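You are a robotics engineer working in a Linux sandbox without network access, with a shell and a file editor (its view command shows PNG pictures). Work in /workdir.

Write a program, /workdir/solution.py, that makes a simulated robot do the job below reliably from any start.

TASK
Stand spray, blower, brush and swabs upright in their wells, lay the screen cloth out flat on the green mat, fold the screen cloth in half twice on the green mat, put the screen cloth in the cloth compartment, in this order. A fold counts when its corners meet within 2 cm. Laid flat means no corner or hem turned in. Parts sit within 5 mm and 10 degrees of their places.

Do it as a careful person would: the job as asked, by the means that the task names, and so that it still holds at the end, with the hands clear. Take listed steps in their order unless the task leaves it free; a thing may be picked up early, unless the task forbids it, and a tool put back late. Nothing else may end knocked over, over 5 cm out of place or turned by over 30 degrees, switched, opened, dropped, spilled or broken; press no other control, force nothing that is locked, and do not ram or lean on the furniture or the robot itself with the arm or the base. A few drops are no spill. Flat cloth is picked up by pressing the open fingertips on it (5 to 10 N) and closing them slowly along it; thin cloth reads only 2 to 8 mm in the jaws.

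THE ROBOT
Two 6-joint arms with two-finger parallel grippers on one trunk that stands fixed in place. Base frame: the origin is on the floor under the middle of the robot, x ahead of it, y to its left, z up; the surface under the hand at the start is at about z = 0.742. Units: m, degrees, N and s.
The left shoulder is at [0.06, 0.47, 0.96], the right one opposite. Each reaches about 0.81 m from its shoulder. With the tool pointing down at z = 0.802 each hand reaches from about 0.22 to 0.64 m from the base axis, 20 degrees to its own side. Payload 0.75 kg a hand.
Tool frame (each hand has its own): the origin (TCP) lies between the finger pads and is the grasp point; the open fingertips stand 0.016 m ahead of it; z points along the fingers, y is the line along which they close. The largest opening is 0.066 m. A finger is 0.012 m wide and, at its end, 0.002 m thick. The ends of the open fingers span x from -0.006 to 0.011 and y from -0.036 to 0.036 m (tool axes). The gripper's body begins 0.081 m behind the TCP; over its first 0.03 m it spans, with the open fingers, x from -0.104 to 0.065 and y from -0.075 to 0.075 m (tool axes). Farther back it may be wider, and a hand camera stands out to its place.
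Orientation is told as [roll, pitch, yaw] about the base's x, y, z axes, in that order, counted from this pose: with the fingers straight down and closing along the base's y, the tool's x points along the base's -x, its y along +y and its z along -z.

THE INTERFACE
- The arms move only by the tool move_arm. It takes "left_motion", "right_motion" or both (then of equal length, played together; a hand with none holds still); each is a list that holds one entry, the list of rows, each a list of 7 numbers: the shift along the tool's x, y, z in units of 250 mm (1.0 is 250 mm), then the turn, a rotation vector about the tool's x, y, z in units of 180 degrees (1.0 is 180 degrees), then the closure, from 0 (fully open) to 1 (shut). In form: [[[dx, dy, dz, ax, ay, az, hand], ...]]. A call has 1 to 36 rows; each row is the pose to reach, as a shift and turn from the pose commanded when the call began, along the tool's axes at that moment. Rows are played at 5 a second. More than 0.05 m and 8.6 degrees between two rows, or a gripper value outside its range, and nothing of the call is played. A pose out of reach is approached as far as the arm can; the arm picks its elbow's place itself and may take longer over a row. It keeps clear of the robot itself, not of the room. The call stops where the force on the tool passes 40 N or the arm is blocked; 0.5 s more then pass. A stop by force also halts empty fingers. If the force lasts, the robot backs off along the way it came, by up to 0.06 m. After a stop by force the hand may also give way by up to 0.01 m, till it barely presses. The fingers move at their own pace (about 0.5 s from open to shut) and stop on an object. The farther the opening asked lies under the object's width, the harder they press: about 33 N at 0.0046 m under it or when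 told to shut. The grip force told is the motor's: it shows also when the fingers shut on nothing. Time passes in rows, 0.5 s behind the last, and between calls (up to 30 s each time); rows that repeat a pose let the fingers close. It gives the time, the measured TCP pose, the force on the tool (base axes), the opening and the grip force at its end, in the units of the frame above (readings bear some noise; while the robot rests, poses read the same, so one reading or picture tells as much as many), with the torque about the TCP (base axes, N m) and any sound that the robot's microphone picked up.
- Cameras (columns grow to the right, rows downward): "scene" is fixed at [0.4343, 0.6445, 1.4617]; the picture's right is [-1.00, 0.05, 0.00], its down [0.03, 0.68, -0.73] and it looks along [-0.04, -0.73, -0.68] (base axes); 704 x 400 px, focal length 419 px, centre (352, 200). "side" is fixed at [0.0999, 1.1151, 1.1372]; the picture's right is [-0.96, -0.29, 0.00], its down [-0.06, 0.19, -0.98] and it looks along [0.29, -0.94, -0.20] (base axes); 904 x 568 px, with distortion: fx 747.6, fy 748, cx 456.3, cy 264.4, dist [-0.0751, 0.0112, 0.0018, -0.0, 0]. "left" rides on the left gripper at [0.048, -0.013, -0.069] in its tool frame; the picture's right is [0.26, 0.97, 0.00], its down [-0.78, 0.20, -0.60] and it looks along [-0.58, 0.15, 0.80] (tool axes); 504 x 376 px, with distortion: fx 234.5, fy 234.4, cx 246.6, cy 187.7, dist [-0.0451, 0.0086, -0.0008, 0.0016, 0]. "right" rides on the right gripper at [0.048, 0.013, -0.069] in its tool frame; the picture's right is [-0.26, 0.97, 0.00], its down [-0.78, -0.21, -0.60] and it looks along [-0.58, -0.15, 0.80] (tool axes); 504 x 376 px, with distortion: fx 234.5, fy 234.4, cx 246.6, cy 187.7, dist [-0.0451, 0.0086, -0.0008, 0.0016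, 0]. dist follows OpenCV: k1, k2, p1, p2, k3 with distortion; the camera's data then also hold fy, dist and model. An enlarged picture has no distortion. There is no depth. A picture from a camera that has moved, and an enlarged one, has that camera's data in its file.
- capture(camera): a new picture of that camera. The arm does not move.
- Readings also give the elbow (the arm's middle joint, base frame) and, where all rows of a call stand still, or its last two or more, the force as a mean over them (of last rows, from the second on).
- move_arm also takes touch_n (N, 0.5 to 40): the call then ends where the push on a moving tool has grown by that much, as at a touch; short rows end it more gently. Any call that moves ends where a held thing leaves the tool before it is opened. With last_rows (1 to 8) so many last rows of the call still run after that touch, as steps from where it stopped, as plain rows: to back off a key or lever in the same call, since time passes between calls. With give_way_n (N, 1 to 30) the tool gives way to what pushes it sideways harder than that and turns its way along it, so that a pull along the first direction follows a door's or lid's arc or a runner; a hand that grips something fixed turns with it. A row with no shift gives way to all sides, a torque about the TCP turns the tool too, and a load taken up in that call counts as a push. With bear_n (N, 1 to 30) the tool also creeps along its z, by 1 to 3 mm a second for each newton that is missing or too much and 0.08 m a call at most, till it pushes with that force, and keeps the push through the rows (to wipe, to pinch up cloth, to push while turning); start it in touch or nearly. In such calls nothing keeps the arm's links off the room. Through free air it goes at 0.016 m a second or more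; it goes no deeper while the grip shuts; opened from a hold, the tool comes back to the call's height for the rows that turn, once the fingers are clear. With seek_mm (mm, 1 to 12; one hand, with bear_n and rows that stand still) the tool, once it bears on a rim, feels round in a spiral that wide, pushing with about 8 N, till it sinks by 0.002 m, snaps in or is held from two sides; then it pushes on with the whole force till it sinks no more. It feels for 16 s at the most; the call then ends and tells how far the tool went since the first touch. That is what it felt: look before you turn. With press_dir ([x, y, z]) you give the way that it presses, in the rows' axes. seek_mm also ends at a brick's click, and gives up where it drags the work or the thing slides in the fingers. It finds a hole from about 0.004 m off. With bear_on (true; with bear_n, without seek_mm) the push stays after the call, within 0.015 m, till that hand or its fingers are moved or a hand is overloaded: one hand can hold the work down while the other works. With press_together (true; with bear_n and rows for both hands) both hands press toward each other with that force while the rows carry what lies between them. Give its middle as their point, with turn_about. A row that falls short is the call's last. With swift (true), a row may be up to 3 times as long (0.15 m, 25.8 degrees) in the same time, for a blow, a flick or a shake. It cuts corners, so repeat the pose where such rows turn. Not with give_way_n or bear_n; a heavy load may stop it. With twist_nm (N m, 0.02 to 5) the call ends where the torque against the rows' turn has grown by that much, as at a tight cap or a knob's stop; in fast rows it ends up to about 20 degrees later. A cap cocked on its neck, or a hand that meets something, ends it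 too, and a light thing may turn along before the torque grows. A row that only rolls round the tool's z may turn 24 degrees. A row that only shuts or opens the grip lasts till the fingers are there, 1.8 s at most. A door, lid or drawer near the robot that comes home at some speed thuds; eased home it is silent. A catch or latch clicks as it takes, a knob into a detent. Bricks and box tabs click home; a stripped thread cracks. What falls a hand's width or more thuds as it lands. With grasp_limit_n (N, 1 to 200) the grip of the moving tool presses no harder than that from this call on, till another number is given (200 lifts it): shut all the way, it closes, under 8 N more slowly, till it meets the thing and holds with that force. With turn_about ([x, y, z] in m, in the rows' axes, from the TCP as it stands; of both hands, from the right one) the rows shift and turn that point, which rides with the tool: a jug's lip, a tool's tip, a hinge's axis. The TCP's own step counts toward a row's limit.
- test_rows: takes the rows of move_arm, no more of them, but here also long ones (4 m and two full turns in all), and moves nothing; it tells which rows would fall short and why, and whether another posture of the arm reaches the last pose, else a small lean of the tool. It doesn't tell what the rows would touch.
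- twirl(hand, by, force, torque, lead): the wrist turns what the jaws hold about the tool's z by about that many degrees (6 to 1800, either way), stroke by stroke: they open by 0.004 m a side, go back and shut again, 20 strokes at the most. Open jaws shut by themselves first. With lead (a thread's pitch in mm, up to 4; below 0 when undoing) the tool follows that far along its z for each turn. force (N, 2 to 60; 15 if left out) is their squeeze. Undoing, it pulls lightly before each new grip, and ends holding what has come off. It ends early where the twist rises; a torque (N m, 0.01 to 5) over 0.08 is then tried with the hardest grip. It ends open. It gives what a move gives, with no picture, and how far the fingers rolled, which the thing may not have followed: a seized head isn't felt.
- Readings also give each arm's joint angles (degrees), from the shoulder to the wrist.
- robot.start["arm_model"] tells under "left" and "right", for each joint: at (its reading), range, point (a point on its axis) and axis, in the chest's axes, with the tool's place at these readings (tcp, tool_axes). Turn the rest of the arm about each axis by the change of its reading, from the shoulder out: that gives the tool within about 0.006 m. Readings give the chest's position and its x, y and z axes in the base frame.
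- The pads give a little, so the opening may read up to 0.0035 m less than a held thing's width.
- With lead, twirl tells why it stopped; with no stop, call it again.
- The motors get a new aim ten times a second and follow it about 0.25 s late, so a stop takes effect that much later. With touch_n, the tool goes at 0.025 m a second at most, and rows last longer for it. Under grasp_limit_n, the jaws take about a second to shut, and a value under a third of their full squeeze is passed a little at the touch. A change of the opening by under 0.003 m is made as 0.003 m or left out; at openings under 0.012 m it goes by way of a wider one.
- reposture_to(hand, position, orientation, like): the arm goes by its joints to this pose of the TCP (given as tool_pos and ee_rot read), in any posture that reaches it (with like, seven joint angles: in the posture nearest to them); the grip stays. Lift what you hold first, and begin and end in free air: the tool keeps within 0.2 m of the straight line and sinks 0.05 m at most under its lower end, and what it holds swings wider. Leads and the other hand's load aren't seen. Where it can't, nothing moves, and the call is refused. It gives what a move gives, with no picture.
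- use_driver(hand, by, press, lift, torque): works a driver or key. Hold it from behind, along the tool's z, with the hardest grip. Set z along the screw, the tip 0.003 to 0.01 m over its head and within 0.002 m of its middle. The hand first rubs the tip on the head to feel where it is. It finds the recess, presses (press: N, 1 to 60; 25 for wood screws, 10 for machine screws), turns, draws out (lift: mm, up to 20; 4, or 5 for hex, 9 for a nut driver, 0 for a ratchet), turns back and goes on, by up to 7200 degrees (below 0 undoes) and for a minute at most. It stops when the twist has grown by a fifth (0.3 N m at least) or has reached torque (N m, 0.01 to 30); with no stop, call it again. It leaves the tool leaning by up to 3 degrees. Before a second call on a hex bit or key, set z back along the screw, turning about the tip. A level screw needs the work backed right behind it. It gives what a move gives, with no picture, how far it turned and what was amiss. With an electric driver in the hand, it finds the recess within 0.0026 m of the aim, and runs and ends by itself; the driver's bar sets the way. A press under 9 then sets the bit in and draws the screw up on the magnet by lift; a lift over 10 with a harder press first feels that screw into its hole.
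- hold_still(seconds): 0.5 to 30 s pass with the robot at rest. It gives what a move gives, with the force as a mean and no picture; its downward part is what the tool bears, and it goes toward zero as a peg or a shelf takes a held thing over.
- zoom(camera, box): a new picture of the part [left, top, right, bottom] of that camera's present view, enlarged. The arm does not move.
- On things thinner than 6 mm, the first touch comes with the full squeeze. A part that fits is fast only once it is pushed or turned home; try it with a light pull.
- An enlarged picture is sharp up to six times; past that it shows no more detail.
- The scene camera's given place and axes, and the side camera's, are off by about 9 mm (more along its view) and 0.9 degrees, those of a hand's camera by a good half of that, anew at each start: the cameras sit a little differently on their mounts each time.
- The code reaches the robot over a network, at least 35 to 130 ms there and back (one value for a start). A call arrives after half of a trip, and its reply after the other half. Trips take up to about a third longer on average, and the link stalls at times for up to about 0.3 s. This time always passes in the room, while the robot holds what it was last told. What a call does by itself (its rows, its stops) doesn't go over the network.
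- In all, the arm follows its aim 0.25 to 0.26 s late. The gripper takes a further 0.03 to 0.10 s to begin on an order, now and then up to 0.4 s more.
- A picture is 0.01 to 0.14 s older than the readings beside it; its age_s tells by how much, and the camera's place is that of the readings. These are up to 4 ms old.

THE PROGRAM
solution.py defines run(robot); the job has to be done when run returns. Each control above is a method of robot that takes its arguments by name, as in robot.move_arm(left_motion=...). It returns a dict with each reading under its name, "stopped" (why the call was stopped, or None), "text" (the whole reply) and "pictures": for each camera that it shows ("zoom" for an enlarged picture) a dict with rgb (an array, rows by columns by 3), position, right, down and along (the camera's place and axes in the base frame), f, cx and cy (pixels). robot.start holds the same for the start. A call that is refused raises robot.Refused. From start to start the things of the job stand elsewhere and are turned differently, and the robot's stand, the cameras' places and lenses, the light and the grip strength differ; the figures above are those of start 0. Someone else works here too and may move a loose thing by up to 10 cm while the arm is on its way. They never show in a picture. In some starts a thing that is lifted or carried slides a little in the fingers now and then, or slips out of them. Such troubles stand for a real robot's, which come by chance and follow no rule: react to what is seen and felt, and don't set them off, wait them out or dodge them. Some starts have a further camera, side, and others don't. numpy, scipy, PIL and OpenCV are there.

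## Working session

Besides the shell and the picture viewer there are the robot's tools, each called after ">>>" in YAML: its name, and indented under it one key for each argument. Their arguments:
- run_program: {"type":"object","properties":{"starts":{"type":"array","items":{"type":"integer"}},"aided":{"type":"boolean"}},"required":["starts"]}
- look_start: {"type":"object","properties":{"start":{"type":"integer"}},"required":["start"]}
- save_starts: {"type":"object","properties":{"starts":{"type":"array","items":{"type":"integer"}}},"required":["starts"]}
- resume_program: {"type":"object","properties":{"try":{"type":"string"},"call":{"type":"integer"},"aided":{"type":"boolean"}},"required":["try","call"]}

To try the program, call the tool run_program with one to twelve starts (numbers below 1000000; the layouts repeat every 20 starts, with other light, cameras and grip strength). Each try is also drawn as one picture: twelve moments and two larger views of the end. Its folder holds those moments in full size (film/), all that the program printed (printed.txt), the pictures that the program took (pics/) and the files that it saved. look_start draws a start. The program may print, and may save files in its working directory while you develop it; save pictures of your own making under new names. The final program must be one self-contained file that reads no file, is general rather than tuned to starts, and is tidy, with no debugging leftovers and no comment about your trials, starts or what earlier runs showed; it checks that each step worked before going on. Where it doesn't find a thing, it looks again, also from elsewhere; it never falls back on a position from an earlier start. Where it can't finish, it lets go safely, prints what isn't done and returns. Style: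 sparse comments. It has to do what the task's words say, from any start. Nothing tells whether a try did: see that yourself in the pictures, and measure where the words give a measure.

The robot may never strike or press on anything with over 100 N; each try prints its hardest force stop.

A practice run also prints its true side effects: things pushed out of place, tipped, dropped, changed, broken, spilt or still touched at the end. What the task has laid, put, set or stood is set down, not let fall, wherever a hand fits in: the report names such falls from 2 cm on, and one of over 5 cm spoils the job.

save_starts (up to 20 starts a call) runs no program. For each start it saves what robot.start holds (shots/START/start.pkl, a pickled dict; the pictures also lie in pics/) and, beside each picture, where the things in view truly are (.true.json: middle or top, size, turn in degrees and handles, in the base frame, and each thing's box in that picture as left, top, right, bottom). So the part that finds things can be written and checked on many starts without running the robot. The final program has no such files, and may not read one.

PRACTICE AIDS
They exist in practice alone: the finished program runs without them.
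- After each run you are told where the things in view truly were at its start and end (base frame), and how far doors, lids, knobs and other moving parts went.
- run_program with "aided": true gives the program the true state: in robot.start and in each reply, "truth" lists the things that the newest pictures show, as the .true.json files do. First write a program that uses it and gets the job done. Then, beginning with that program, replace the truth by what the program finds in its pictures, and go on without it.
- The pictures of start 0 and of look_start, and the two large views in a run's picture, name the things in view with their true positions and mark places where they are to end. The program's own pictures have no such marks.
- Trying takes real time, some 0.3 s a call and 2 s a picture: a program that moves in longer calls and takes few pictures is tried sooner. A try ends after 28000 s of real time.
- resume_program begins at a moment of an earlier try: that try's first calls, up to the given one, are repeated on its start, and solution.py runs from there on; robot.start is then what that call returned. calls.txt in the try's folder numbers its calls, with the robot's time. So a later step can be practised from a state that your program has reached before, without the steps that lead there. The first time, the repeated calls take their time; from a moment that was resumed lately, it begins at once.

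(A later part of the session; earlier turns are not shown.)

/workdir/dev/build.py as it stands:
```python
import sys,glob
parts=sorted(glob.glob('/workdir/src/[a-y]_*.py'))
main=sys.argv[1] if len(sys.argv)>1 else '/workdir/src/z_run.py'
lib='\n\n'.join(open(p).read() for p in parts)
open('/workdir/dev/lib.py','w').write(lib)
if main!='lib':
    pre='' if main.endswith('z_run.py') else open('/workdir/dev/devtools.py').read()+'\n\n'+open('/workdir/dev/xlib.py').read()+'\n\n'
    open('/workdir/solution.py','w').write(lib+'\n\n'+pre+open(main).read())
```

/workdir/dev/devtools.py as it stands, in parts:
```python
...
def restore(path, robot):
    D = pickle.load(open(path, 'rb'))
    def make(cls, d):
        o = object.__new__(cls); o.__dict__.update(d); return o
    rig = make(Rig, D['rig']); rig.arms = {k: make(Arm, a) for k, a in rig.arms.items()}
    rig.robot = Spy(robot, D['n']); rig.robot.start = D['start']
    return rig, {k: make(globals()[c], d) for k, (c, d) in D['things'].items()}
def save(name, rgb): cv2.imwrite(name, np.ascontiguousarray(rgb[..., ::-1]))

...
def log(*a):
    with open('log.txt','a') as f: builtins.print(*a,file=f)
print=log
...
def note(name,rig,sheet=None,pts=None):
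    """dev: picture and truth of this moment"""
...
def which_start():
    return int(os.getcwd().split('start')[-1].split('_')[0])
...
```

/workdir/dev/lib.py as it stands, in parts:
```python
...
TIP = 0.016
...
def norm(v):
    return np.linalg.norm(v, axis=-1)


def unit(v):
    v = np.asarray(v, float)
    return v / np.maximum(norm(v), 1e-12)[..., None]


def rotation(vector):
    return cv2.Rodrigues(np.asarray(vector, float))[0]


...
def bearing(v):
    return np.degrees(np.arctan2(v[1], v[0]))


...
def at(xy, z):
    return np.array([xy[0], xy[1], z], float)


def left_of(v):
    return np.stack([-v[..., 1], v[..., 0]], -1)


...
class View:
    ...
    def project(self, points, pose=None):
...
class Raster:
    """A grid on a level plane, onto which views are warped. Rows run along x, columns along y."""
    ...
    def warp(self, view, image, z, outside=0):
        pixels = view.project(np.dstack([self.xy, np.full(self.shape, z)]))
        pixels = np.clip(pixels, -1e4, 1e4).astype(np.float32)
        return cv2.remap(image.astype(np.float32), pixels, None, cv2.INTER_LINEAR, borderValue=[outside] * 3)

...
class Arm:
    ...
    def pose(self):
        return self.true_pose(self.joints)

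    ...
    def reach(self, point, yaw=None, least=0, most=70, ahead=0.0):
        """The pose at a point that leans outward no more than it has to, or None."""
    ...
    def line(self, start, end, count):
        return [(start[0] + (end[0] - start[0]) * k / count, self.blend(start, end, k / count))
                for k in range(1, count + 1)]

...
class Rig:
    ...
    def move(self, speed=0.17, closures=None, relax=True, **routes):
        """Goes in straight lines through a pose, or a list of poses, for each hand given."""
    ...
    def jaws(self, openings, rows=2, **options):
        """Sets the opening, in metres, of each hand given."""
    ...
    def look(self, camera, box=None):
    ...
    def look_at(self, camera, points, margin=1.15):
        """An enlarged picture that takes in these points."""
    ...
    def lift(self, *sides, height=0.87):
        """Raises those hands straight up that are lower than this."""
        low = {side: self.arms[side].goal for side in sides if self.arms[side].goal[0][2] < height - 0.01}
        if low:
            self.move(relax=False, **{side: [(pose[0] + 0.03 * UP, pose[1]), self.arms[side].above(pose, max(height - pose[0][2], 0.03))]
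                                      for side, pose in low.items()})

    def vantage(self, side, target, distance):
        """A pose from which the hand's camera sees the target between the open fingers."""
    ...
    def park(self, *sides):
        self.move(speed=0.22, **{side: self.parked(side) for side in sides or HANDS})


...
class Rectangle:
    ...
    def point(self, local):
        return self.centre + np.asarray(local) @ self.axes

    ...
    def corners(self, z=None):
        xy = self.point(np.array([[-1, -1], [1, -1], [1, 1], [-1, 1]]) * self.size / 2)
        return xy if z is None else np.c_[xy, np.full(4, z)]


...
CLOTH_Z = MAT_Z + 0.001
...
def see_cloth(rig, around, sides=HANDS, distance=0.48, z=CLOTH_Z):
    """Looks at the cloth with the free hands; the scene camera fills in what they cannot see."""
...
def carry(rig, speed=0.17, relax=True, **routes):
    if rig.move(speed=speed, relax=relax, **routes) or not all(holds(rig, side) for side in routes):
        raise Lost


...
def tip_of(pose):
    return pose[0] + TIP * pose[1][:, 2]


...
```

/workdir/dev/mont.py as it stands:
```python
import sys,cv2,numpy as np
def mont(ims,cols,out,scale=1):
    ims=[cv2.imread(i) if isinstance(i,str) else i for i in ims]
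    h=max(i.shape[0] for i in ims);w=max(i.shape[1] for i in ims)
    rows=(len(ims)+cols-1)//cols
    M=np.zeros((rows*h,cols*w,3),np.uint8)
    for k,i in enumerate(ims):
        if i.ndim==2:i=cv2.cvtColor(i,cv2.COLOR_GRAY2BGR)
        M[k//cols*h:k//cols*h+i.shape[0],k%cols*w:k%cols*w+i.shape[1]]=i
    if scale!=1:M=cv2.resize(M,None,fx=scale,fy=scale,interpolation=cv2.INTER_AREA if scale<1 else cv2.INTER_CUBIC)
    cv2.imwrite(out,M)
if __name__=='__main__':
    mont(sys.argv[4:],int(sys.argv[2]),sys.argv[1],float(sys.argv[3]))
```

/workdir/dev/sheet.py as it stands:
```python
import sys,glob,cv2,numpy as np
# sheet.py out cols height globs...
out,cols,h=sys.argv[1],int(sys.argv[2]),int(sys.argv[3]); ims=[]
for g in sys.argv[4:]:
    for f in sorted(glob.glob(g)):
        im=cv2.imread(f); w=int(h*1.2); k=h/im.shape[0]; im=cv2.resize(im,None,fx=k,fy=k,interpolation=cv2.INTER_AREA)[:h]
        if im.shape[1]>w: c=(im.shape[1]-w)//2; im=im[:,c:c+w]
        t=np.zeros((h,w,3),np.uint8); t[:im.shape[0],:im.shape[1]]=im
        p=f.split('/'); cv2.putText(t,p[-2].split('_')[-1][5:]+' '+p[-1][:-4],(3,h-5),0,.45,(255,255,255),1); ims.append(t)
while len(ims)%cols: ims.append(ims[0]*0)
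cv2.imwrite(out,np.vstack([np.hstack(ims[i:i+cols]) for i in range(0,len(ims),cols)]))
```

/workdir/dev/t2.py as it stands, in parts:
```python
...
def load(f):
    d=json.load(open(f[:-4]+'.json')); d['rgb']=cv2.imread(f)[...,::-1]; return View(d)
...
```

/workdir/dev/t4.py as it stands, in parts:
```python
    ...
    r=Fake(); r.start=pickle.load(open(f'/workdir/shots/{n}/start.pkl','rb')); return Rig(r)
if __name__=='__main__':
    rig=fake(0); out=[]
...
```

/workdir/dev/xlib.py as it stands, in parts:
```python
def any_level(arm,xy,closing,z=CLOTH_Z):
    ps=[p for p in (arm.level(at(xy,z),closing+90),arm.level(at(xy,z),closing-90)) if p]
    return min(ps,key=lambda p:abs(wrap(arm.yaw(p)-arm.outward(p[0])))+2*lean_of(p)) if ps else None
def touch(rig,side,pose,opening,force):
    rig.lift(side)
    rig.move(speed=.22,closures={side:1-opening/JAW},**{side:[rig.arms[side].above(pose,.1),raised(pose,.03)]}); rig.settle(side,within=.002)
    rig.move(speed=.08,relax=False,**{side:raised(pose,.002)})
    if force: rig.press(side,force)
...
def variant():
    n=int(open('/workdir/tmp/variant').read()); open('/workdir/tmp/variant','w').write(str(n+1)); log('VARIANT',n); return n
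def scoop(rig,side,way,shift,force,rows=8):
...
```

>>> resume_program:
  try: "019_start17"
  call: 206
  aided: true

```text
start 17: the program ran to its end; ended at 402 s after 18 calls; force stops 0; side effects: none; picture: runs/028_start17/film.png
truly, at the start (base frame, m): spray bottle middle [0.646, 0.205, 0.799], turned -66.0 degrees; air blower middle [0.552, 0.247, 0.802], turned -117.0 degrees; dust brush middle [0.5, 0.131, 0.795], turned -88.0 degrees; swab tube middle [0.588, 0.377, 0.784], turned 38.0 degrees; screen cloth middle [0.372, 0.136, 0.764], its own corners [[0.331, 0.237, 0.741], [0.36, 0.126, 0.741], [0.465, 0.096, 0.748], [0.306, 0.131, 0.741]], 18% lying open; green mat top [0.46, -0.12, 0.742], turned 90.0 degrees; cloth compartment top [0.386, -0.455, 0.744], turned -90.0 degrees; sound lead middle [0.376, 0.575, 0.743]; video plug middle [0.51, 0.671, 0.746], turned -90.0 degrees; sound plug middle [0.513, 0.604, 0.745], turned -90.0 degrees; sound plug middle [0.513, 0.546, 0.745], turned -90.0 degrees; network lead middle [0.376, 0.45, 0.743]; network plug middle [0.512, 0.479, 0.747], turned -90.0 degrees; network plug middle [0.512, 0.421, 0.747], turned -90.0 degrees
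truly, at the end (base frame, m): spray bottle middle [0.646, 0.205, 0.799], turned -66.0 degrees; air blower middle [0.552, 0.247, 0.802], turned -117.0 degrees; dust brush middle [0.5, 0.131, 0.795], turned -88.0 degrees; swab tube middle [0.588, 0.377, 0.784], turned 38.0 degrees; screen cloth middle [0.51, -0.031, 0.748], its own corners [[0.575, 0.053, 0.743], [0.557, 0.032, 0.749], [0.578, 0.032, 0.743], [0.58, 0.028, 0.745]], 27% lying open; green mat top [0.46, -0.12, 0.742], turned 90.0 degrees; cloth compartment top [0.386, -0.455, 0.744], turned -90.0 degrees; sound lead middle [0.376, 0.575, 0.743]; network lead middle [0.376, 0.45, 0.743]; kit case middle [0.42, -0.455, 0.754], turned -90.0 degrees; sound plug middle [0.513, 0.546, 0.745], turned -90.0 degrees; network plug middle [0.512, 0.479, 0.747], turned -90.0 degrees; sound plug middle [0.513, 0.604, 0.745], turned -90.0 degrees; network plug middle [0.512, 0.421, 0.747], turned -90.0 degrees; video plug middle [0.51, 0.671, 0.746], turned -90.0 degrees
```

>>> resume_program:
  try: "019_start17"
  call: 206
  aided: true

```text
start 17: the program ran to its end; ended at 402 s after 18 calls; force stops 0; side effects: none; picture: runs/029_start17/film.png
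truly, at the start (base frame, m): spray bottle middle [0.646, 0.205, 0.799], turned -66.0 degrees; air blower middle [0.552, 0.247, 0.802], turned -117.0 degrees; dust brush middle [0.5, 0.131, 0.795], turned -88.0 degrees; swab tube middle [0.588, 0.377, 0.784], turned 38.0 degrees; screen cloth middle [0.372, 0.136, 0.764], its own corners [[0.331, 0.237, 0.741], [0.36, 0.126, 0.741], [0.465, 0.096, 0.748], [0.306, 0.131, 0.741]], 18% lying open; green mat top [0.46, -0.12, 0.742], turned 90.0 degrees; cloth compartment top [0.386, -0.455, 0.744], turned -90.0 degrees; sound lead middle [0.376, 0.575, 0.743]; video plug middle [0.51, 0.671, 0.746], turned -90.0 degrees; sound plug middle [0.513, 0.604, 0.745], turned -90.0 degrees; sound plug middle [0.513, 0.546, 0.745], turned -90.0 degrees; network lead middle [0.376, 0.45, 0.743]; network plug middle [0.512, 0.479, 0.747], turned -90.0 degrees; network plug middle [0.512, 0.421, 0.747], turned -90.0 degrees
truly, at the end (base frame, m): spray bottle middle [0.646, 0.205, 0.799], turned -66.0 degrees; air blower middle [0.552, 0.247, 0.802], turned -117.0 degrees; dust brush middle [0.5, 0.131, 0.795], turned -88.0 degrees; swab tube middle [0.588, 0.377, 0.784], turned 38.0 degrees; screen cloth middle [0.514, -0.033, 0.748], its own corners [[0.581, 0.054, 0.747], [0.571, 0.029, 0.768], [0.579, 0.03, 0.743], [0.582, 0.026, 0.744]], 25% lying open; green mat top [0.46, -0.12, 0.742], turned 90.0 degrees; cloth compartment top [0.386, -0.455, 0.744], turned -90.0 degrees; sound lead middle [0.376, 0.575, 0.743]; network lead middle [0.376, 0.45, 0.743]; kit case middle [0.42, -0.455, 0.754], turned -90.0 degrees; sound plug middle [0.513, 0.546, 0.745], turned -90.0 degrees; network plug middle [0.512, 0.479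, 0.747], turned -90.0 degrees; sound plug middle [0.513, 0.604, 0.745], turned -90.0 degrees; network plug middle [0.512, 0.421, 0.747], turned -90.0 degrees; video plug middle [0.51, 0.671, 0.746], turned -90.0 degrees
```

```bash
cd /workdir; cat runs/02[789]_start17/log.txt | cut -c1-230; python3 dev/sheet.py tmp/m1.png 4 280 'runs/02[789]_start17/n*.png'
```

```text
VARIANT 0
scoop None 0.0037 [ 0.516 -0.219  0.743]
depth 0.03473509403001813
n01_mid c 213 t 387.6 w 18 [[0.574, -0.105, 0.865], [0.541, -0.121, 0.845], [0.577, 0.032, 0.743], [0.579, 0.022, 0.751]] 0.29 [0.066, 0.0032] 
over [([0.7, 0.8, -0.8], [0.326, 0.526, 1.03], 0.066), ([12.8, 14.3, -2.2], [0.504, 0.001, 0.78], 0.0032)] 391.5
n02_over c 216 t 391.5 w 25 [[0.568, -0.004, 0.798], [0.536, -0.028, 0.774], [0.577, 0.032, 0.743], [0.579, 0.023, 0.751]] 0.25 [0.066, 0.0032] 
n03_quarter c 221 t 406.7 w 45 [[0.573, 0.045, 0.746], [0.557, 0.028, 0.752], [0.577, 0.032, 0.743], [0.58, 0.024, 0.746]] 0.26 [0.066, 0.066] ('area 0.259', [0.156, 0.159])
CHECKPOINT quarter call 221 time 406.7
n04_end c 223 t 410.6 w 47 [[0.573, 0.045, 0.746], [0.557, 0.028, 0.752], [0.577, 0.032, 0.743], [0.58, 0.024, 0.746]] 0.26 [0.066, 0.066] 
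VARIANT 1
scoop None 0.0065 [ 0.522 -0.229  0.743]
depth 0.02493276802993373
n01_mid c 214 t 388.9 w 18 [[0.574, -0.087, 0.877], [0.551, -0.111, 0.845], [0.578, 0.032, 0.743], [0.581, 0.024, 0.751]] 0.3 [0.066, 0.0066] 
over [([0.5, 0.6, -1.0], [0.325, 0.526, 1.03], 0.066), ([-12.0, -13.0, -1.0], [0.51, 0.012, 0.783], 0.0067)] 392.7
n02_over c 217 t 392.7 w 26 [[0.566, 0.01, 0.807], [0.544, -0.013, 0.78], [0.578, 0.032, 0.743], [0.579, 0.027, 0.751]] 0.24 [0.066, 0.0067] 
n03_quarter c 222 t 398.2 w 32 [[0.575, 0.053, 0.743], [0.557, 0.032, 0.749], [0.578, 0.032, 0.743], [0.58, 0.028, 0.745]] 0.27 [0.066, 0.0658] ('area 0.264', [0.156, 0.159])
CHECKPOINT quarter call 222 time 398.2
n04_end c 224 t 402.0 w 34 [[0.575, 0.053, 0.743], [0.557, 0.032, 0.749], [0.578, 0.032, 0.743], [0.58, 0.028, 0.745]] 0.27 [0.066, 0.0658] 
VARIANT 2
scoop None 0.0079 [ 0.539 -0.223  0.743]
depth 0.031051591644382998
n01_mid c 214 t 388.7 w 19 [[0.571, -0.115, 0.881], [0.565, -0.108, 0.873], [0.579, 0.03, 0.743], [0.582, 0.021, 0.751]] 0.28 [0.066, 0.005] 
over [([0.3, 0.3, -0.4], [0.326, 0.526, 1.03], 0.066), ([1.1, 0.5, -0.8], [0.527, 0.006, 0.783], 0.005)] 392.7
n02_over c 217 t 392.7 w 27 [[0.565, -0.021, 0.799], [0.559, -0.012, 0.792], [0.579, 0.03, 0.743], [0.582, 0.023, 0.751]] 0.24 [0.066, 0.005] 
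n03_quarter c 222 t 398.2 w 34 [[0.581, 0.054, 0.747], [0.571, 0.029, 0.768], [0.579, 0.03, 0.743], [0.582, 0.026, 0.744]] 0.25 [0.066, 0.0658] ('area 0.246', [0.157, 0.152])
CHECKPOINT quarter call 222 time 398.2
n04_end c 224 t 402.1 w 36 [[0.581, 0.054, 0.747], [0.571, 0.029, 0.768], [0.579, 0.03, 0.743], [0.582, 0.026, 0.744]] 0.25 [0.066, 0.0658] 
```

View /workdir/tmp/m1.png

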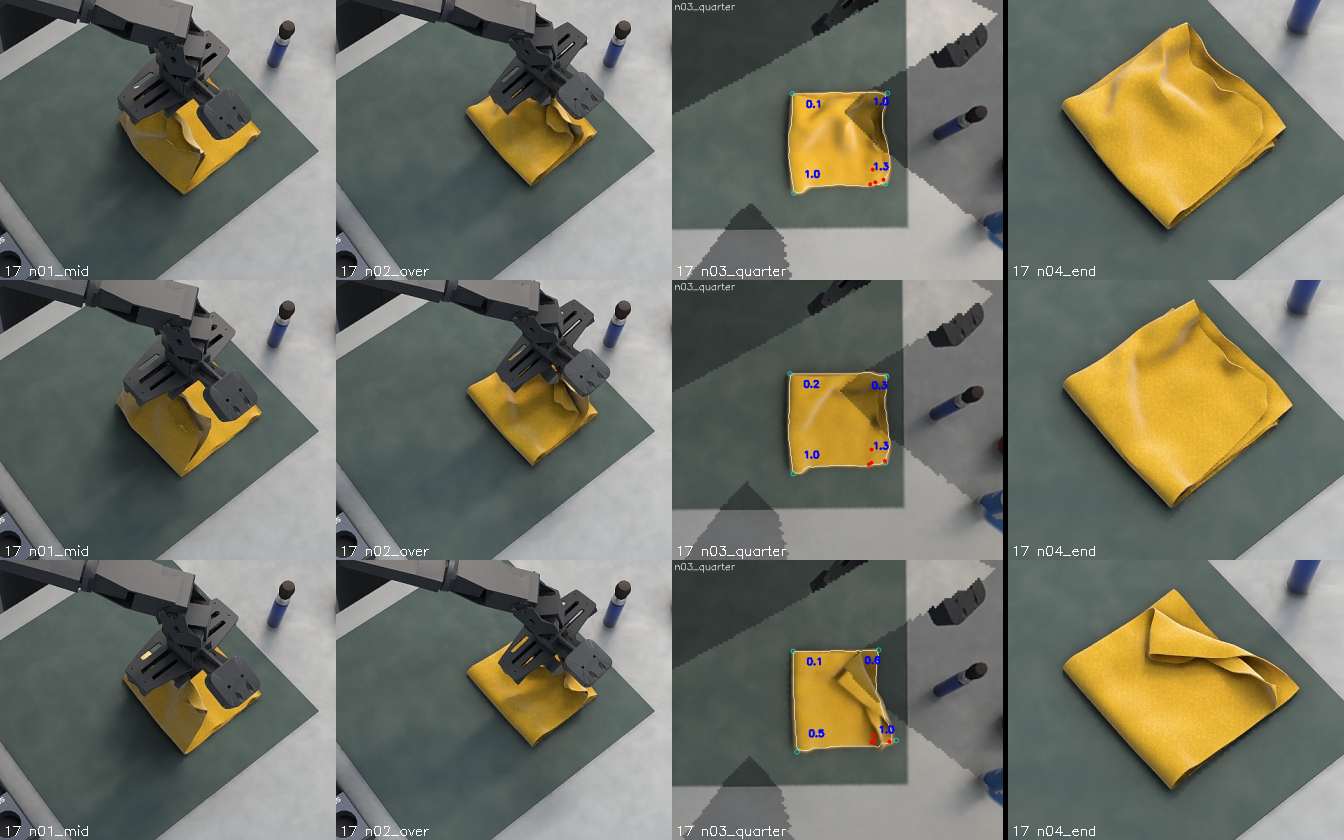

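```bash
cd /workdir
cat >> dev/xlib.py <<'E'
def scoop_at(rig,side,edge,way,opening,out=.006,tilt=3,force=7,z=CLOTH_Z):
    a=rig.arms[side]; pose=any_level(a,edge+way*(opening/2-out),bearing(way),z); t=tip_of(pose)
    ax=rotation(-np.radians(tilt)*at(left_of(way),0))@pose[1]; pose=(t-TIP*ax[:,2],ax)
    touch(rig,side,pose,opening,force); scoop(rig,side,way,opening/2,force); return a.yaw(pose)
E
cat > dev/x14.py <<'E'
def run(robot):
  try:
    rig,th=restore('/workdir/runs/028_start17/quarter.ckpt',robot); mat=th['mat']; L,R=rig.arms['left'],rig.arms['right']
    v=variant()
    sheet=see_cloth(rig,mat.point([.04,.07]),['right'],distance=.35); c=sheet.box.corners(); a=(c[0]+c[1])/2; way=unit(c[3]-c[0]); log(c)
    yaw=scoop_at(rig,'right',a,way,.05); s=tip_of(R.pose); depth=(s[:2]-a)@way; log(depth)
    P=lambda x,y,z:R.reach(np.array([x,y,z]),yaw,ahead=TIP)
    ye=-.455-.076+depth
    box=np.array([[x,y,z] for x in (.29,.49) for y in (-.56,-.33) for z in (.74,.88)])
    if v==0:
        carry(rig,speed=.1,right=[P(s[0],s[1],.79),P(s[0],s[1]+.04,.87),P(s[0],s[1]+.04,.93)]); note('up',rig)
        carry(rig,speed=.12,right=[P(.386,-.395,.93),P(.386,-.395,.885)]); note('hung',rig,pts=box)
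        carry(rig,speed=.08,right=[P(.386,-.42,.85),P(.386,ye+.015,.79),P(.386,ye,.77)]); note('laid',rig,pts=box)
    else:
        carry(rig,speed=.1,right=[P(s[0],s[1],.78),P(.386,-.2,.82),P(.386,-.33,.83)]); note('up',rig)
        carry(rig,speed=.08,right=[P(.386,-.44,.83)]); note('hung',rig,pts=box)
        carry(rig,speed=.08,right=[P(.386,ye,.80),P(.386,ye,.77)]); note('laid',rig,pts=box)
    rig.jaws({'right':.04},3); rig.lift('right')
    rig.move(right=rig.vantage('right',np.array([.386,-.455,.744]),.3)); save('n09_hand.png',rig.look('right').rgb); note('end',rig,pts=box)
  except Exception: log(traceback.format_exc())
E
python3 dev/build.py dev/x14.py; echo 0 > tmp/variant
```

```text
(no output)
```

>>> resume_program:
  try: "028_start17"
  call: 222
  aided: true

```text
start 17: the program ran to its end; ended at 428 s after 21 calls; force stops 0; side effects: none; picture: runs/030_start17/film.png
truly, at the start (base frame, m): spray bottle middle [0.646, 0.205, 0.799], turned -66.0 degrees; air blower middle [0.552, 0.247, 0.802], turned -117.0 degrees; dust brush middle [0.5, 0.131, 0.795], turned -88.0 degrees; swab tube middle [0.588, 0.377, 0.784], turned 38.0 degrees; screen cloth middle [0.372, 0.136, 0.764], its own corners [[0.331, 0.237, 0.741], [0.36, 0.126, 0.741], [0.465, 0.096, 0.748], [0.306, 0.131, 0.741]], 18% lying open; green mat top [0.46, -0.12, 0.742], turned 90.0 degrees; cloth compartment top [0.386, -0.455, 0.744], turned -90.0 degrees; sound lead middle [0.376, 0.575, 0.743]; video plug middle [0.51, 0.671, 0.746], turned -90.0 degrees; sound plug middle [0.513, 0.604, 0.745], turned -90.0 degrees; sound plug middle [0.513, 0.546, 0.745], turned -90.0 degrees; network lead middle [0.376, 0.45, 0.743]; network plug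 middle [0.512, 0.479, 0.747], turned -90.0 degrees; network plug middle [0.512, 0.421, 0.747], turned -90.0 degrees
truly, at the end (base frame, m): spray bottle middle [0.646, 0.205, 0.799], turned -66.0 degrees; air blower middle [0.552, 0.247, 0.802], turned -117.0 degrees; dust brush middle [0.5, 0.131, 0.795], turned -88.0 degrees; swab tube middle [0.588, 0.377, 0.784], turned 38.0 degrees; screen cloth middle [0.374, -0.48, 0.755], its own corners [[0.435, -0.399, 0.745], [0.421, -0.415, 0.747], [0.444, -0.457, 0.745], [0.44, -0.443, 0.745]], 23% lying open; green mat top [0.46, -0.12, 0.742], turned 90.0 degrees; cloth compartment top [0.386, -0.455, 0.744], turned -90.0 degrees; kit case middle [0.42, -0.455, 0.754], turned -90.0 degrees; sound lead middle [0.376, 0.575, 0.743]; network lead middle [0.376, 0.45, 0.743]; sound plug middle [0.513, 0.546, 0.745], turned -90.0 degrees; network plug middle [0.512, 0.479, 0.747], turned -90.0 degrees; sound plug middle [0.513, 0.604, 0.745], turned -90.0 degrees; network plug middle [0.512, 0.421, 0.747], turned -90.0 degrees; video plug middle [0.51, 0.671, 0.746], turned -90.0 degrees
```

>>> resume_program:
  try: "028_start17"
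  call: 222
  aided: true

```text
start 17: the program ran to its end; ended at 425 s after 20 calls; force stops 0; side effects: none; picture: runs/031_start17/film.png
truly, at the start (base frame, m): spray bottle middle [0.646, 0.205, 0.799], turned -66.0 degrees; air blower middle [0.552, 0.247, 0.802], turned -117.0 degrees; dust brush middle [0.5, 0.131, 0.795], turned -88.0 degrees; swab tube middle [0.588, 0.377, 0.784], turned 38.0 degrees; screen cloth middle [0.372, 0.136, 0.764], its own corners [[0.331, 0.237, 0.741], [0.36, 0.126, 0.741], [0.465, 0.096, 0.748], [0.306, 0.131, 0.741]], 18% lying open; green mat top [0.46, -0.12, 0.742], turned 90.0 degrees; cloth compartment top [0.386, -0.455, 0.744], turned -90.0 degrees; sound lead middle [0.376, 0.575, 0.743]; video plug middle [0.51, 0.671, 0.746], turned -90.0 degrees; sound plug middle [0.513, 0.604, 0.745], turned -90.0 degrees; sound plug middle [0.513, 0.546, 0.745], turned -90.0 degrees; network lead middle [0.376, 0.45, 0.743]; network plug middle [0.512, 0.479, 0.747], turned -90.0 degrees; network plug middle [0.512, 0.421, 0.747], turned -90.0 degrees
truly, at the end (base frame, m): spray bottle middle [0.646, 0.205, 0.799], turned -66.0 degrees; air blower middle [0.552, 0.247, 0.802], turned -117.0 degrees; dust brush middle [0.5, 0.131, 0.795], turned -88.0 degrees; swab tube middle [0.588, 0.377, 0.784], turned 38.0 degrees; screen cloth middle [0.377, -0.477, 0.75], its own corners [[0.438, -0.392, 0.745], [0.42, -0.414, 0.75], [0.443, -0.406, 0.745], [0.444, -0.414, 0.747]], 25% lying open; green mat top [0.46, -0.12, 0.742], turned 90.0 degrees; cloth compartment top [0.386, -0.455, 0.744], turned -90.0 degrees; kit case middle [0.42, -0.455, 0.754], turned -90.0 degrees; sound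 lead middle [0.376, 0.575, 0.743]; network lead middle [0.376, 0.45, 0.743]; sound plug middle [0.513, 0.546, 0.745], turned -90.0 degrees; network plug middle [0.512, 0.479, 0.747], turned -90.0 degrees; sound plug middle [0.513, 0.604, 0.745], turned -90.0 degrees; network plug middle [0.512, 0.421, 0.747], turned -90.0 degrees; video plug middle [0.51, 0.671, 0.746], turned -90.0 degrees
```

```bash
cd /workdir; cat runs/03[01]_start17/log.txt | cut -c1-230; python3 dev/sheet.py tmp/m1.png 5 280 'runs/03[01]_start17/n*.png'
```

```text
VARIANT 0
[[ 0.439 -0.103]
 [ 0.595 -0.095]
 [ 0.587  0.063]
 [ 0.431  0.055]]
scoop None 0.0083 [ 0.521 -0.06   0.743]
0.03852228905883227
n01_up c 233 t 414.0 w 62 [[0.598, 0.001, 0.823], [0.578, 0.001, 0.845], [0.599, -0.034, 0.833], [0.593, -0.005, 0.837]] 0.1 [0.066, 0.0073] 
n02_hung c 236 t 420.1 w 79 [[0.431, -0.378, 0.761], [0.419, -0.378, 0.788], [0.44, -0.41, 0.774], [0.43, -0.383, 0.777]] 0.09 [0.066, 0.0072] 
n03_laid c 238 t 423.7 w 89 [[0.435, -0.399, 0.745], [0.42, -0.414, 0.747], [0.444, -0.457, 0.745], [0.44, -0.443, 0.745]] 0.19 [0.066, 0.0072] 
n04_end c 243 t 428.1 w 97 [[0.435, -0.399, 0.745], [0.421, -0.415, 0.747], [0.444, -0.457, 0.745], [0.44, -0.443, 0.745]] 0.23 [0.066, 0.0404] 
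VARIANT 1
[[ 0.439 -0.103]
 [ 0.595 -0.095]
 [ 0.587  0.063]
 [ 0.431  0.056]]
scoop None 0.0078 [ 0.522 -0.06   0.744]
0.038724794788623874
n01_up c 232 t 414.2 w 31 [[0.436, -0.258, 0.743], [0.419, -0.281, 0.749], [0.442, -0.278, 0.743], [0.444, -0.283, 0.744]] 0.15 [0.066, 0.0067] 
n02_hung c 235 t 417.8 w 41 [[0.436, -0.368, 0.745], [0.419, -0.391, 0.751], [0.442, -0.385, 0.745], [0.443, -0.392, 0.747]] 0.15 [0.066, 0.0067] 
n03_laid c 237 t 420.3 w 48 [[0.438, -0.392, 0.745], [0.42, -0.414, 0.75], [0.443, -0.406, 0.745], [0.444, -0.414, 0.747]] 0.2 [0.066, 0.0067] 
n04_end c 242 t 424.8 w 56 [[0.438, -0.392, 0.745], [0.42, -0.414, 0.75], [0.443, -0.406, 0.745], [0.444, -0.414, 0.747]] 0.25 [0.066, 0.0398] 
```

View /workdir/tmp/m1.png

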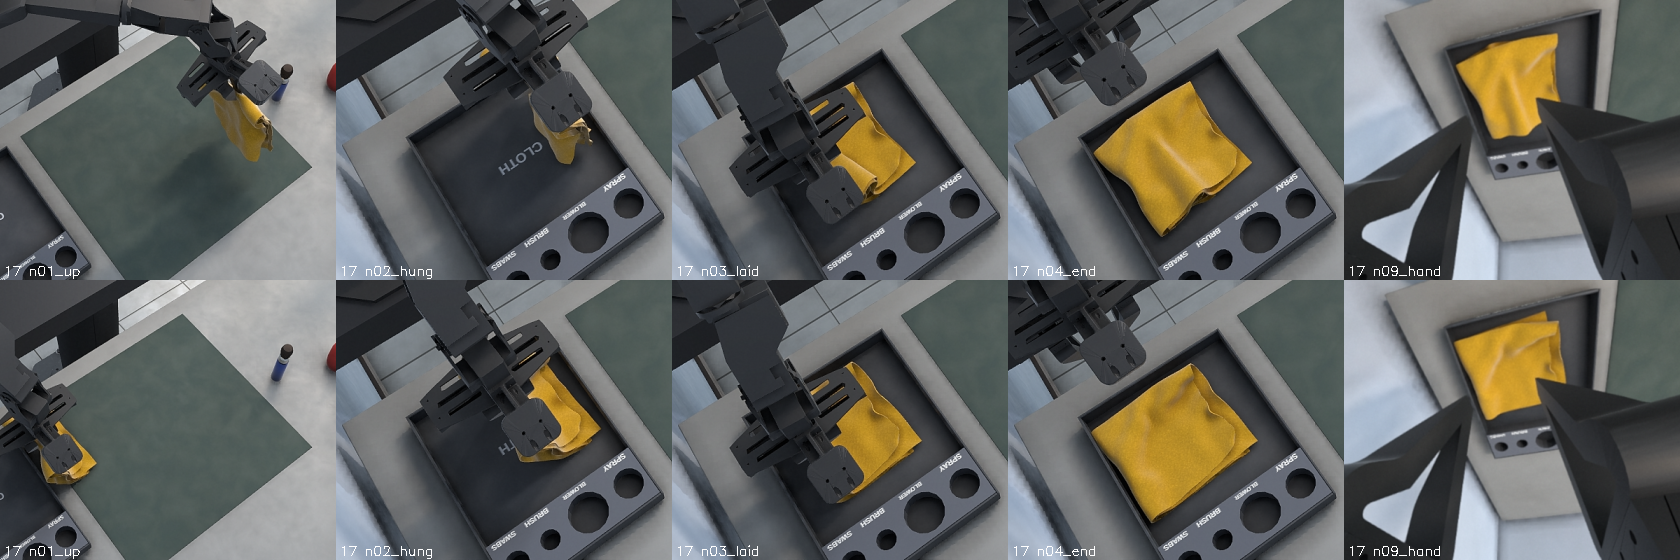

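```bash
cd /workdir
cat > dev/x15.py <<'E'
NAMES=['spray bottle','air blower','dust brush','swab tube']
def run(robot):
  try:
    n=which_start(); rig,th=restore('/workdir/runs/011_start%d/cal.ckpt'%n,robot); mat=th['mat']; L,R=rig.arms['left'],rig.arms['right']
    T={t['name']:t for f in __import__('glob').glob('/workdir/shots/%d/pics/*.true.json'%n) for t in __import__('json').load(open(f))['things']}
    V={}
    def keep(k,v): V[k]=v.__dict__; save(k+'.png',v.rgb)
    for k,nm in enumerate(NAMES):
        c=np.array(T[nm]['centre']); box=c+np.array(list(itertools.product((-.03,.03),(-.03,.03),(-.065,.065))))
        rig.move(speed=.22,left=rig.vantage('left',c,.27)); keep('a%d'%k,rig.look_at('left',box))
    rig.move(speed=.22,left=L.reach(np.array([.36,.3,.95]),-20,least=30)); keep('b0',rig.look('left'))
    rig.move(speed=.22,left=L.reach(np.array([.45,.25,1.05]),10,least=10)); keep('b1',rig.look('left'))
    rig.park('left')
    c=np.array([.52,-.455,.768]); box=c+np.array(list(itertools.product((-.04,.04),(-.105,.105),(0,))))
    rig.move(speed=.22,right=rig.vantage('right',c,.27)); keep('c0',rig.look_at('right',box))
    rig.move(speed=.22,right=R.reach(np.array([.49,-.455,.93]),0)); keep('c1',rig.look('right'))
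    pickle.dump((V,T),open('views.pkl','wb'))
  except Exception: log(traceback.format_exc())
E
python3 dev/build.py dev/x15.py; grep CHECK runs/011_start0/log.txt
```

```text
CHECKPOINT cal call 49 time 70.4
```

>>> resume_program:
  try: "011_start0"
  call: 49

```text
start 0: the program ran to its end; ended at 97 s after 17 calls; force stops 0; side effects: none; picture: runs/032_start0/film.png
truly, at the start (base frame, m): spray bottle middle [0.667, 0.201, 0.799], turned -78.0 degrees; air blower middle [0.616, 0.315, 0.802], turned 141.0 degrees; dust brush middle [0.564, 0.133, 0.795], turned -72.0 degrees; swab tube middle [0.46, 0.172, 0.784], turned -87.0 degrees; screen cloth middle [0.347, 0.143, 0.762], its own corners [[0.318, 0.245, 0.741], [0.346, 0.139, 0.741], [0.427, 0.106, 0.752], [0.297, 0.167, 0.741]], 21% lying open; green mat top [0.46, -0.12, 0.742], turned 90.0 degrees; cloth compartment top [0.386, -0.455, 0.744], turned -90.0 degrees; network lead middle [0.376, 0.45, 0.743]; network plug middle [0.512, 0.421, 0.747], turned -90.0 degrees; kit case middle [0.42, -0.455, 0.754], turned -90.0 degrees; network plug middle [0.512, 0.479, 0.747], turned -90.0 degrees; sound plug middle [0.513, 0.546, 0.745], turned -90.0 degrees; sound lead middle [0.376, 0.575, 0.743]
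truly, at the end (base frame, m): spray bottle middle [0.667, 0.201, 0.799], turned -78.0 degrees; air blower middle [0.616, 0.315, 0.802], turned 141.0 degrees; dust brush middle [0.564, 0.133, 0.795], turned -72.0 degrees; swab tube middle [0.46, 0.172, 0.784], turned -87.0 degrees; screen cloth middle [0.347, 0.143, 0.762], its own corners [[0.318, 0.245, 0.741], [0.346, 0.139, 0.741], [0.427, 0.106, 0.752], [0.297, 0.167, 0.741]], 21% lying open; green mat top [0.46, -0.12, 0.742], turned 90.0 degrees; cloth compartment top [0.386, -0.455, 0.744], turned -90.0 degrees; kit case middle [0.42, -0.455, 0.754], turned -90.0 degrees; sound lead middle [0.376, 0.575, 0.743]; network lead middle [0.376, 0.45, 0.743]; sound plug middle [0.513, 0.546, 0.745], turned -90.0 degrees; network plug middle [0.512, 0.479, 0.747], turned -90.0 degrees; sound plug middle [0.513, 0.604, 0.745], turned -90.0 degrees; network plug middle [0.512, 0.421, 0.747], turned -90.0 degrees; video plug middle [0.51, 0.671, 0.746], turned -90.0 degrees
```

```bash
cd /workdir; cat runs/032_start0/log.txt | cut -c1-230; python3 dev/mont.py tmp/m1.png 4 0.9 runs/032_start0/[abc][0-9].png; python3 -c "
import cv2;print(cv2.imread('runs/032_start0/a0.png').shape)"
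```

```text
(376, 504, 3)cat: runs/032_start0/log.txt: No such file or directory
```

View /workdir/tmp/m1.png

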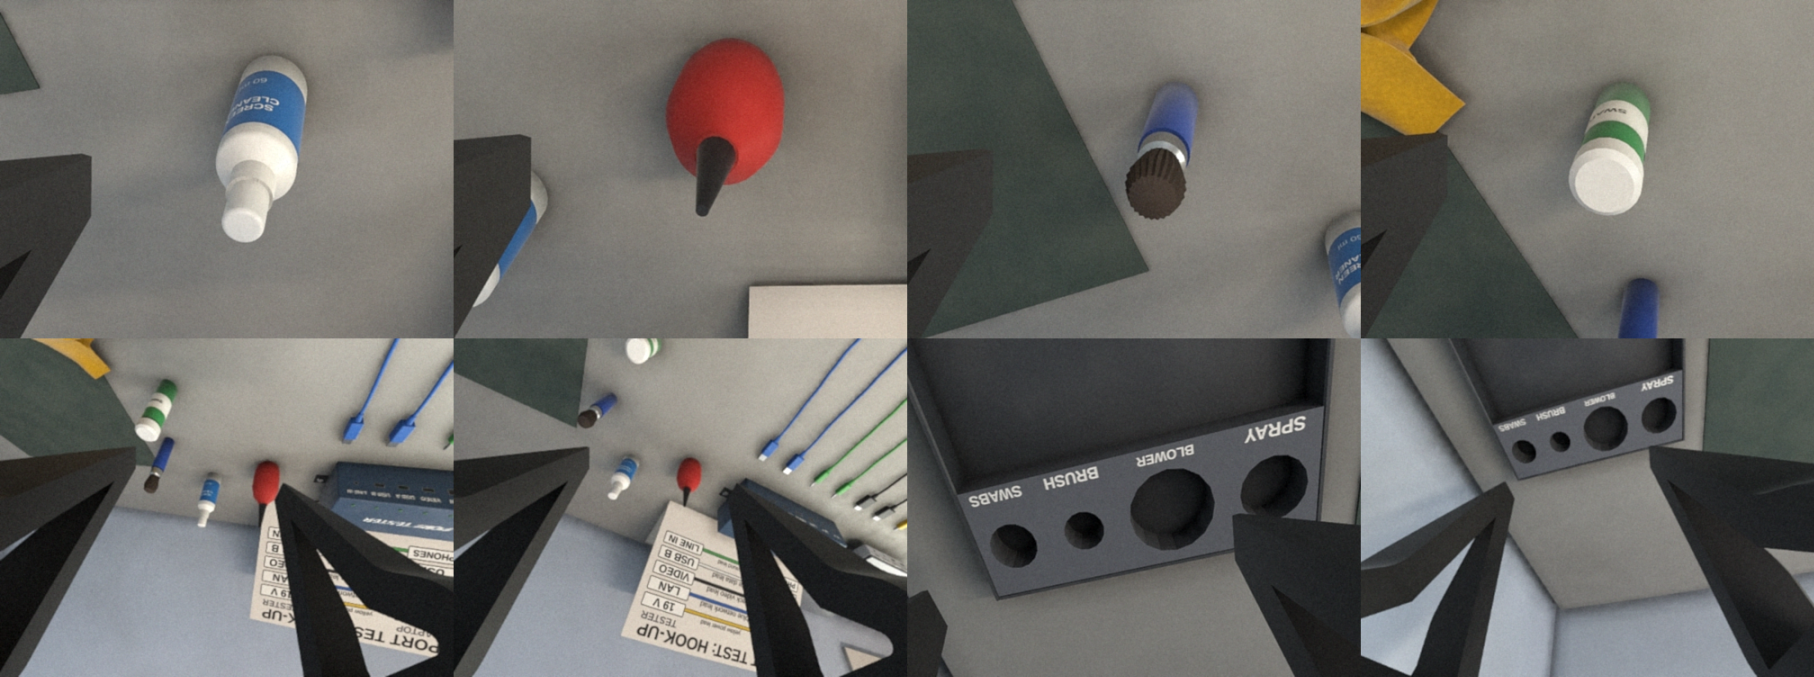

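```bash
cd /workdir; python3 dev/build.py lib; cat > dev/t6.py <<'E'
import sys,pickle; sys.path.insert(0,'/workdir/dev')
from lib import *
def mk(d):
    v=object.__new__(View); v.__dict__.update(d); return v
NAMES=['spray bottle','air blower','dust brush','swab tube']
if __name__=='__main__':
  V,T=pickle.load(open('runs/032_start0/views.pkl','rb')); V={k:mk(d) for k,d in V.items()}
  g=Raster((.47,-.57),(.57,-.34),.0002); im=(g.warp(V['c0'],V['c0'].rgb,.768)*2).clip(0,255).astype(np.uint8)
  for x in np.arange(.47,.57,.01): cv2.line(im,(0,int((x-.47)/.0002)),(14,int((x-.47)/.0002)),(255,255,0),1); cv2.putText(im,'%.2f'%x,(15,int((x-.47)/.0002)+4),0,.35,(255,255,0))
  for y in np.arange(-.57,-.34,.01): c=int((y+.57)/.0002); cv2.line(im,(c,0),(c,14),(255,255,0),1); cv2.putText(im,'%d'%round(-y*100),(c-7,26),0,.35,(255,255,0))
  out=[]
  for k,n in enumerate(NAMES):
    c=np.array(T[n]['centre']); v=V['b0'] if k!=1 else V['b0']; v=V['a%d'%k]
    d=unit((v.position-c)[:2]); s=left_of(d)
    u,z=np.meshgrid(np.arange(-.0287,.0287,.0002),np.arange(.14,-.0,-.0002))
    P=np.dstack([c[0]+u*s[0],c[1]+u*s[1],.74+z]); px=v.project(P).astype(np.float32)
    a=cv2.remap(v.rgb,px,None,cv2.INTER_LINEAR)[:,:287]
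    for h in np.arange(0,.14,.01): r=int((.14-h)/.0002); cv2.line(a,(0,r),(10,r),(255,255,0),1); cv2.putText(a,'%d'%round(h*100),(12,r+4),0,.35,(255,255,0))
    cv2.line(a,(143,0),(143,700),(255,255,0),1); out.append(a); print(n,np.degrees(np.arctan2((v.position-c)[2],norm((v.position-c)[:2]))))
  a=np.hstack(out); cv2.imwrite('tmp/m1.png',np.vstack([im[:,:a.shape[1]],a])[...,::-1])
E
python3 dev/t6.py
```

```text
spray bottle 58.15559514007886
air blower 67.14506965038078
dust brush 67.2373734272473
swab tube 66.48371594455901
```

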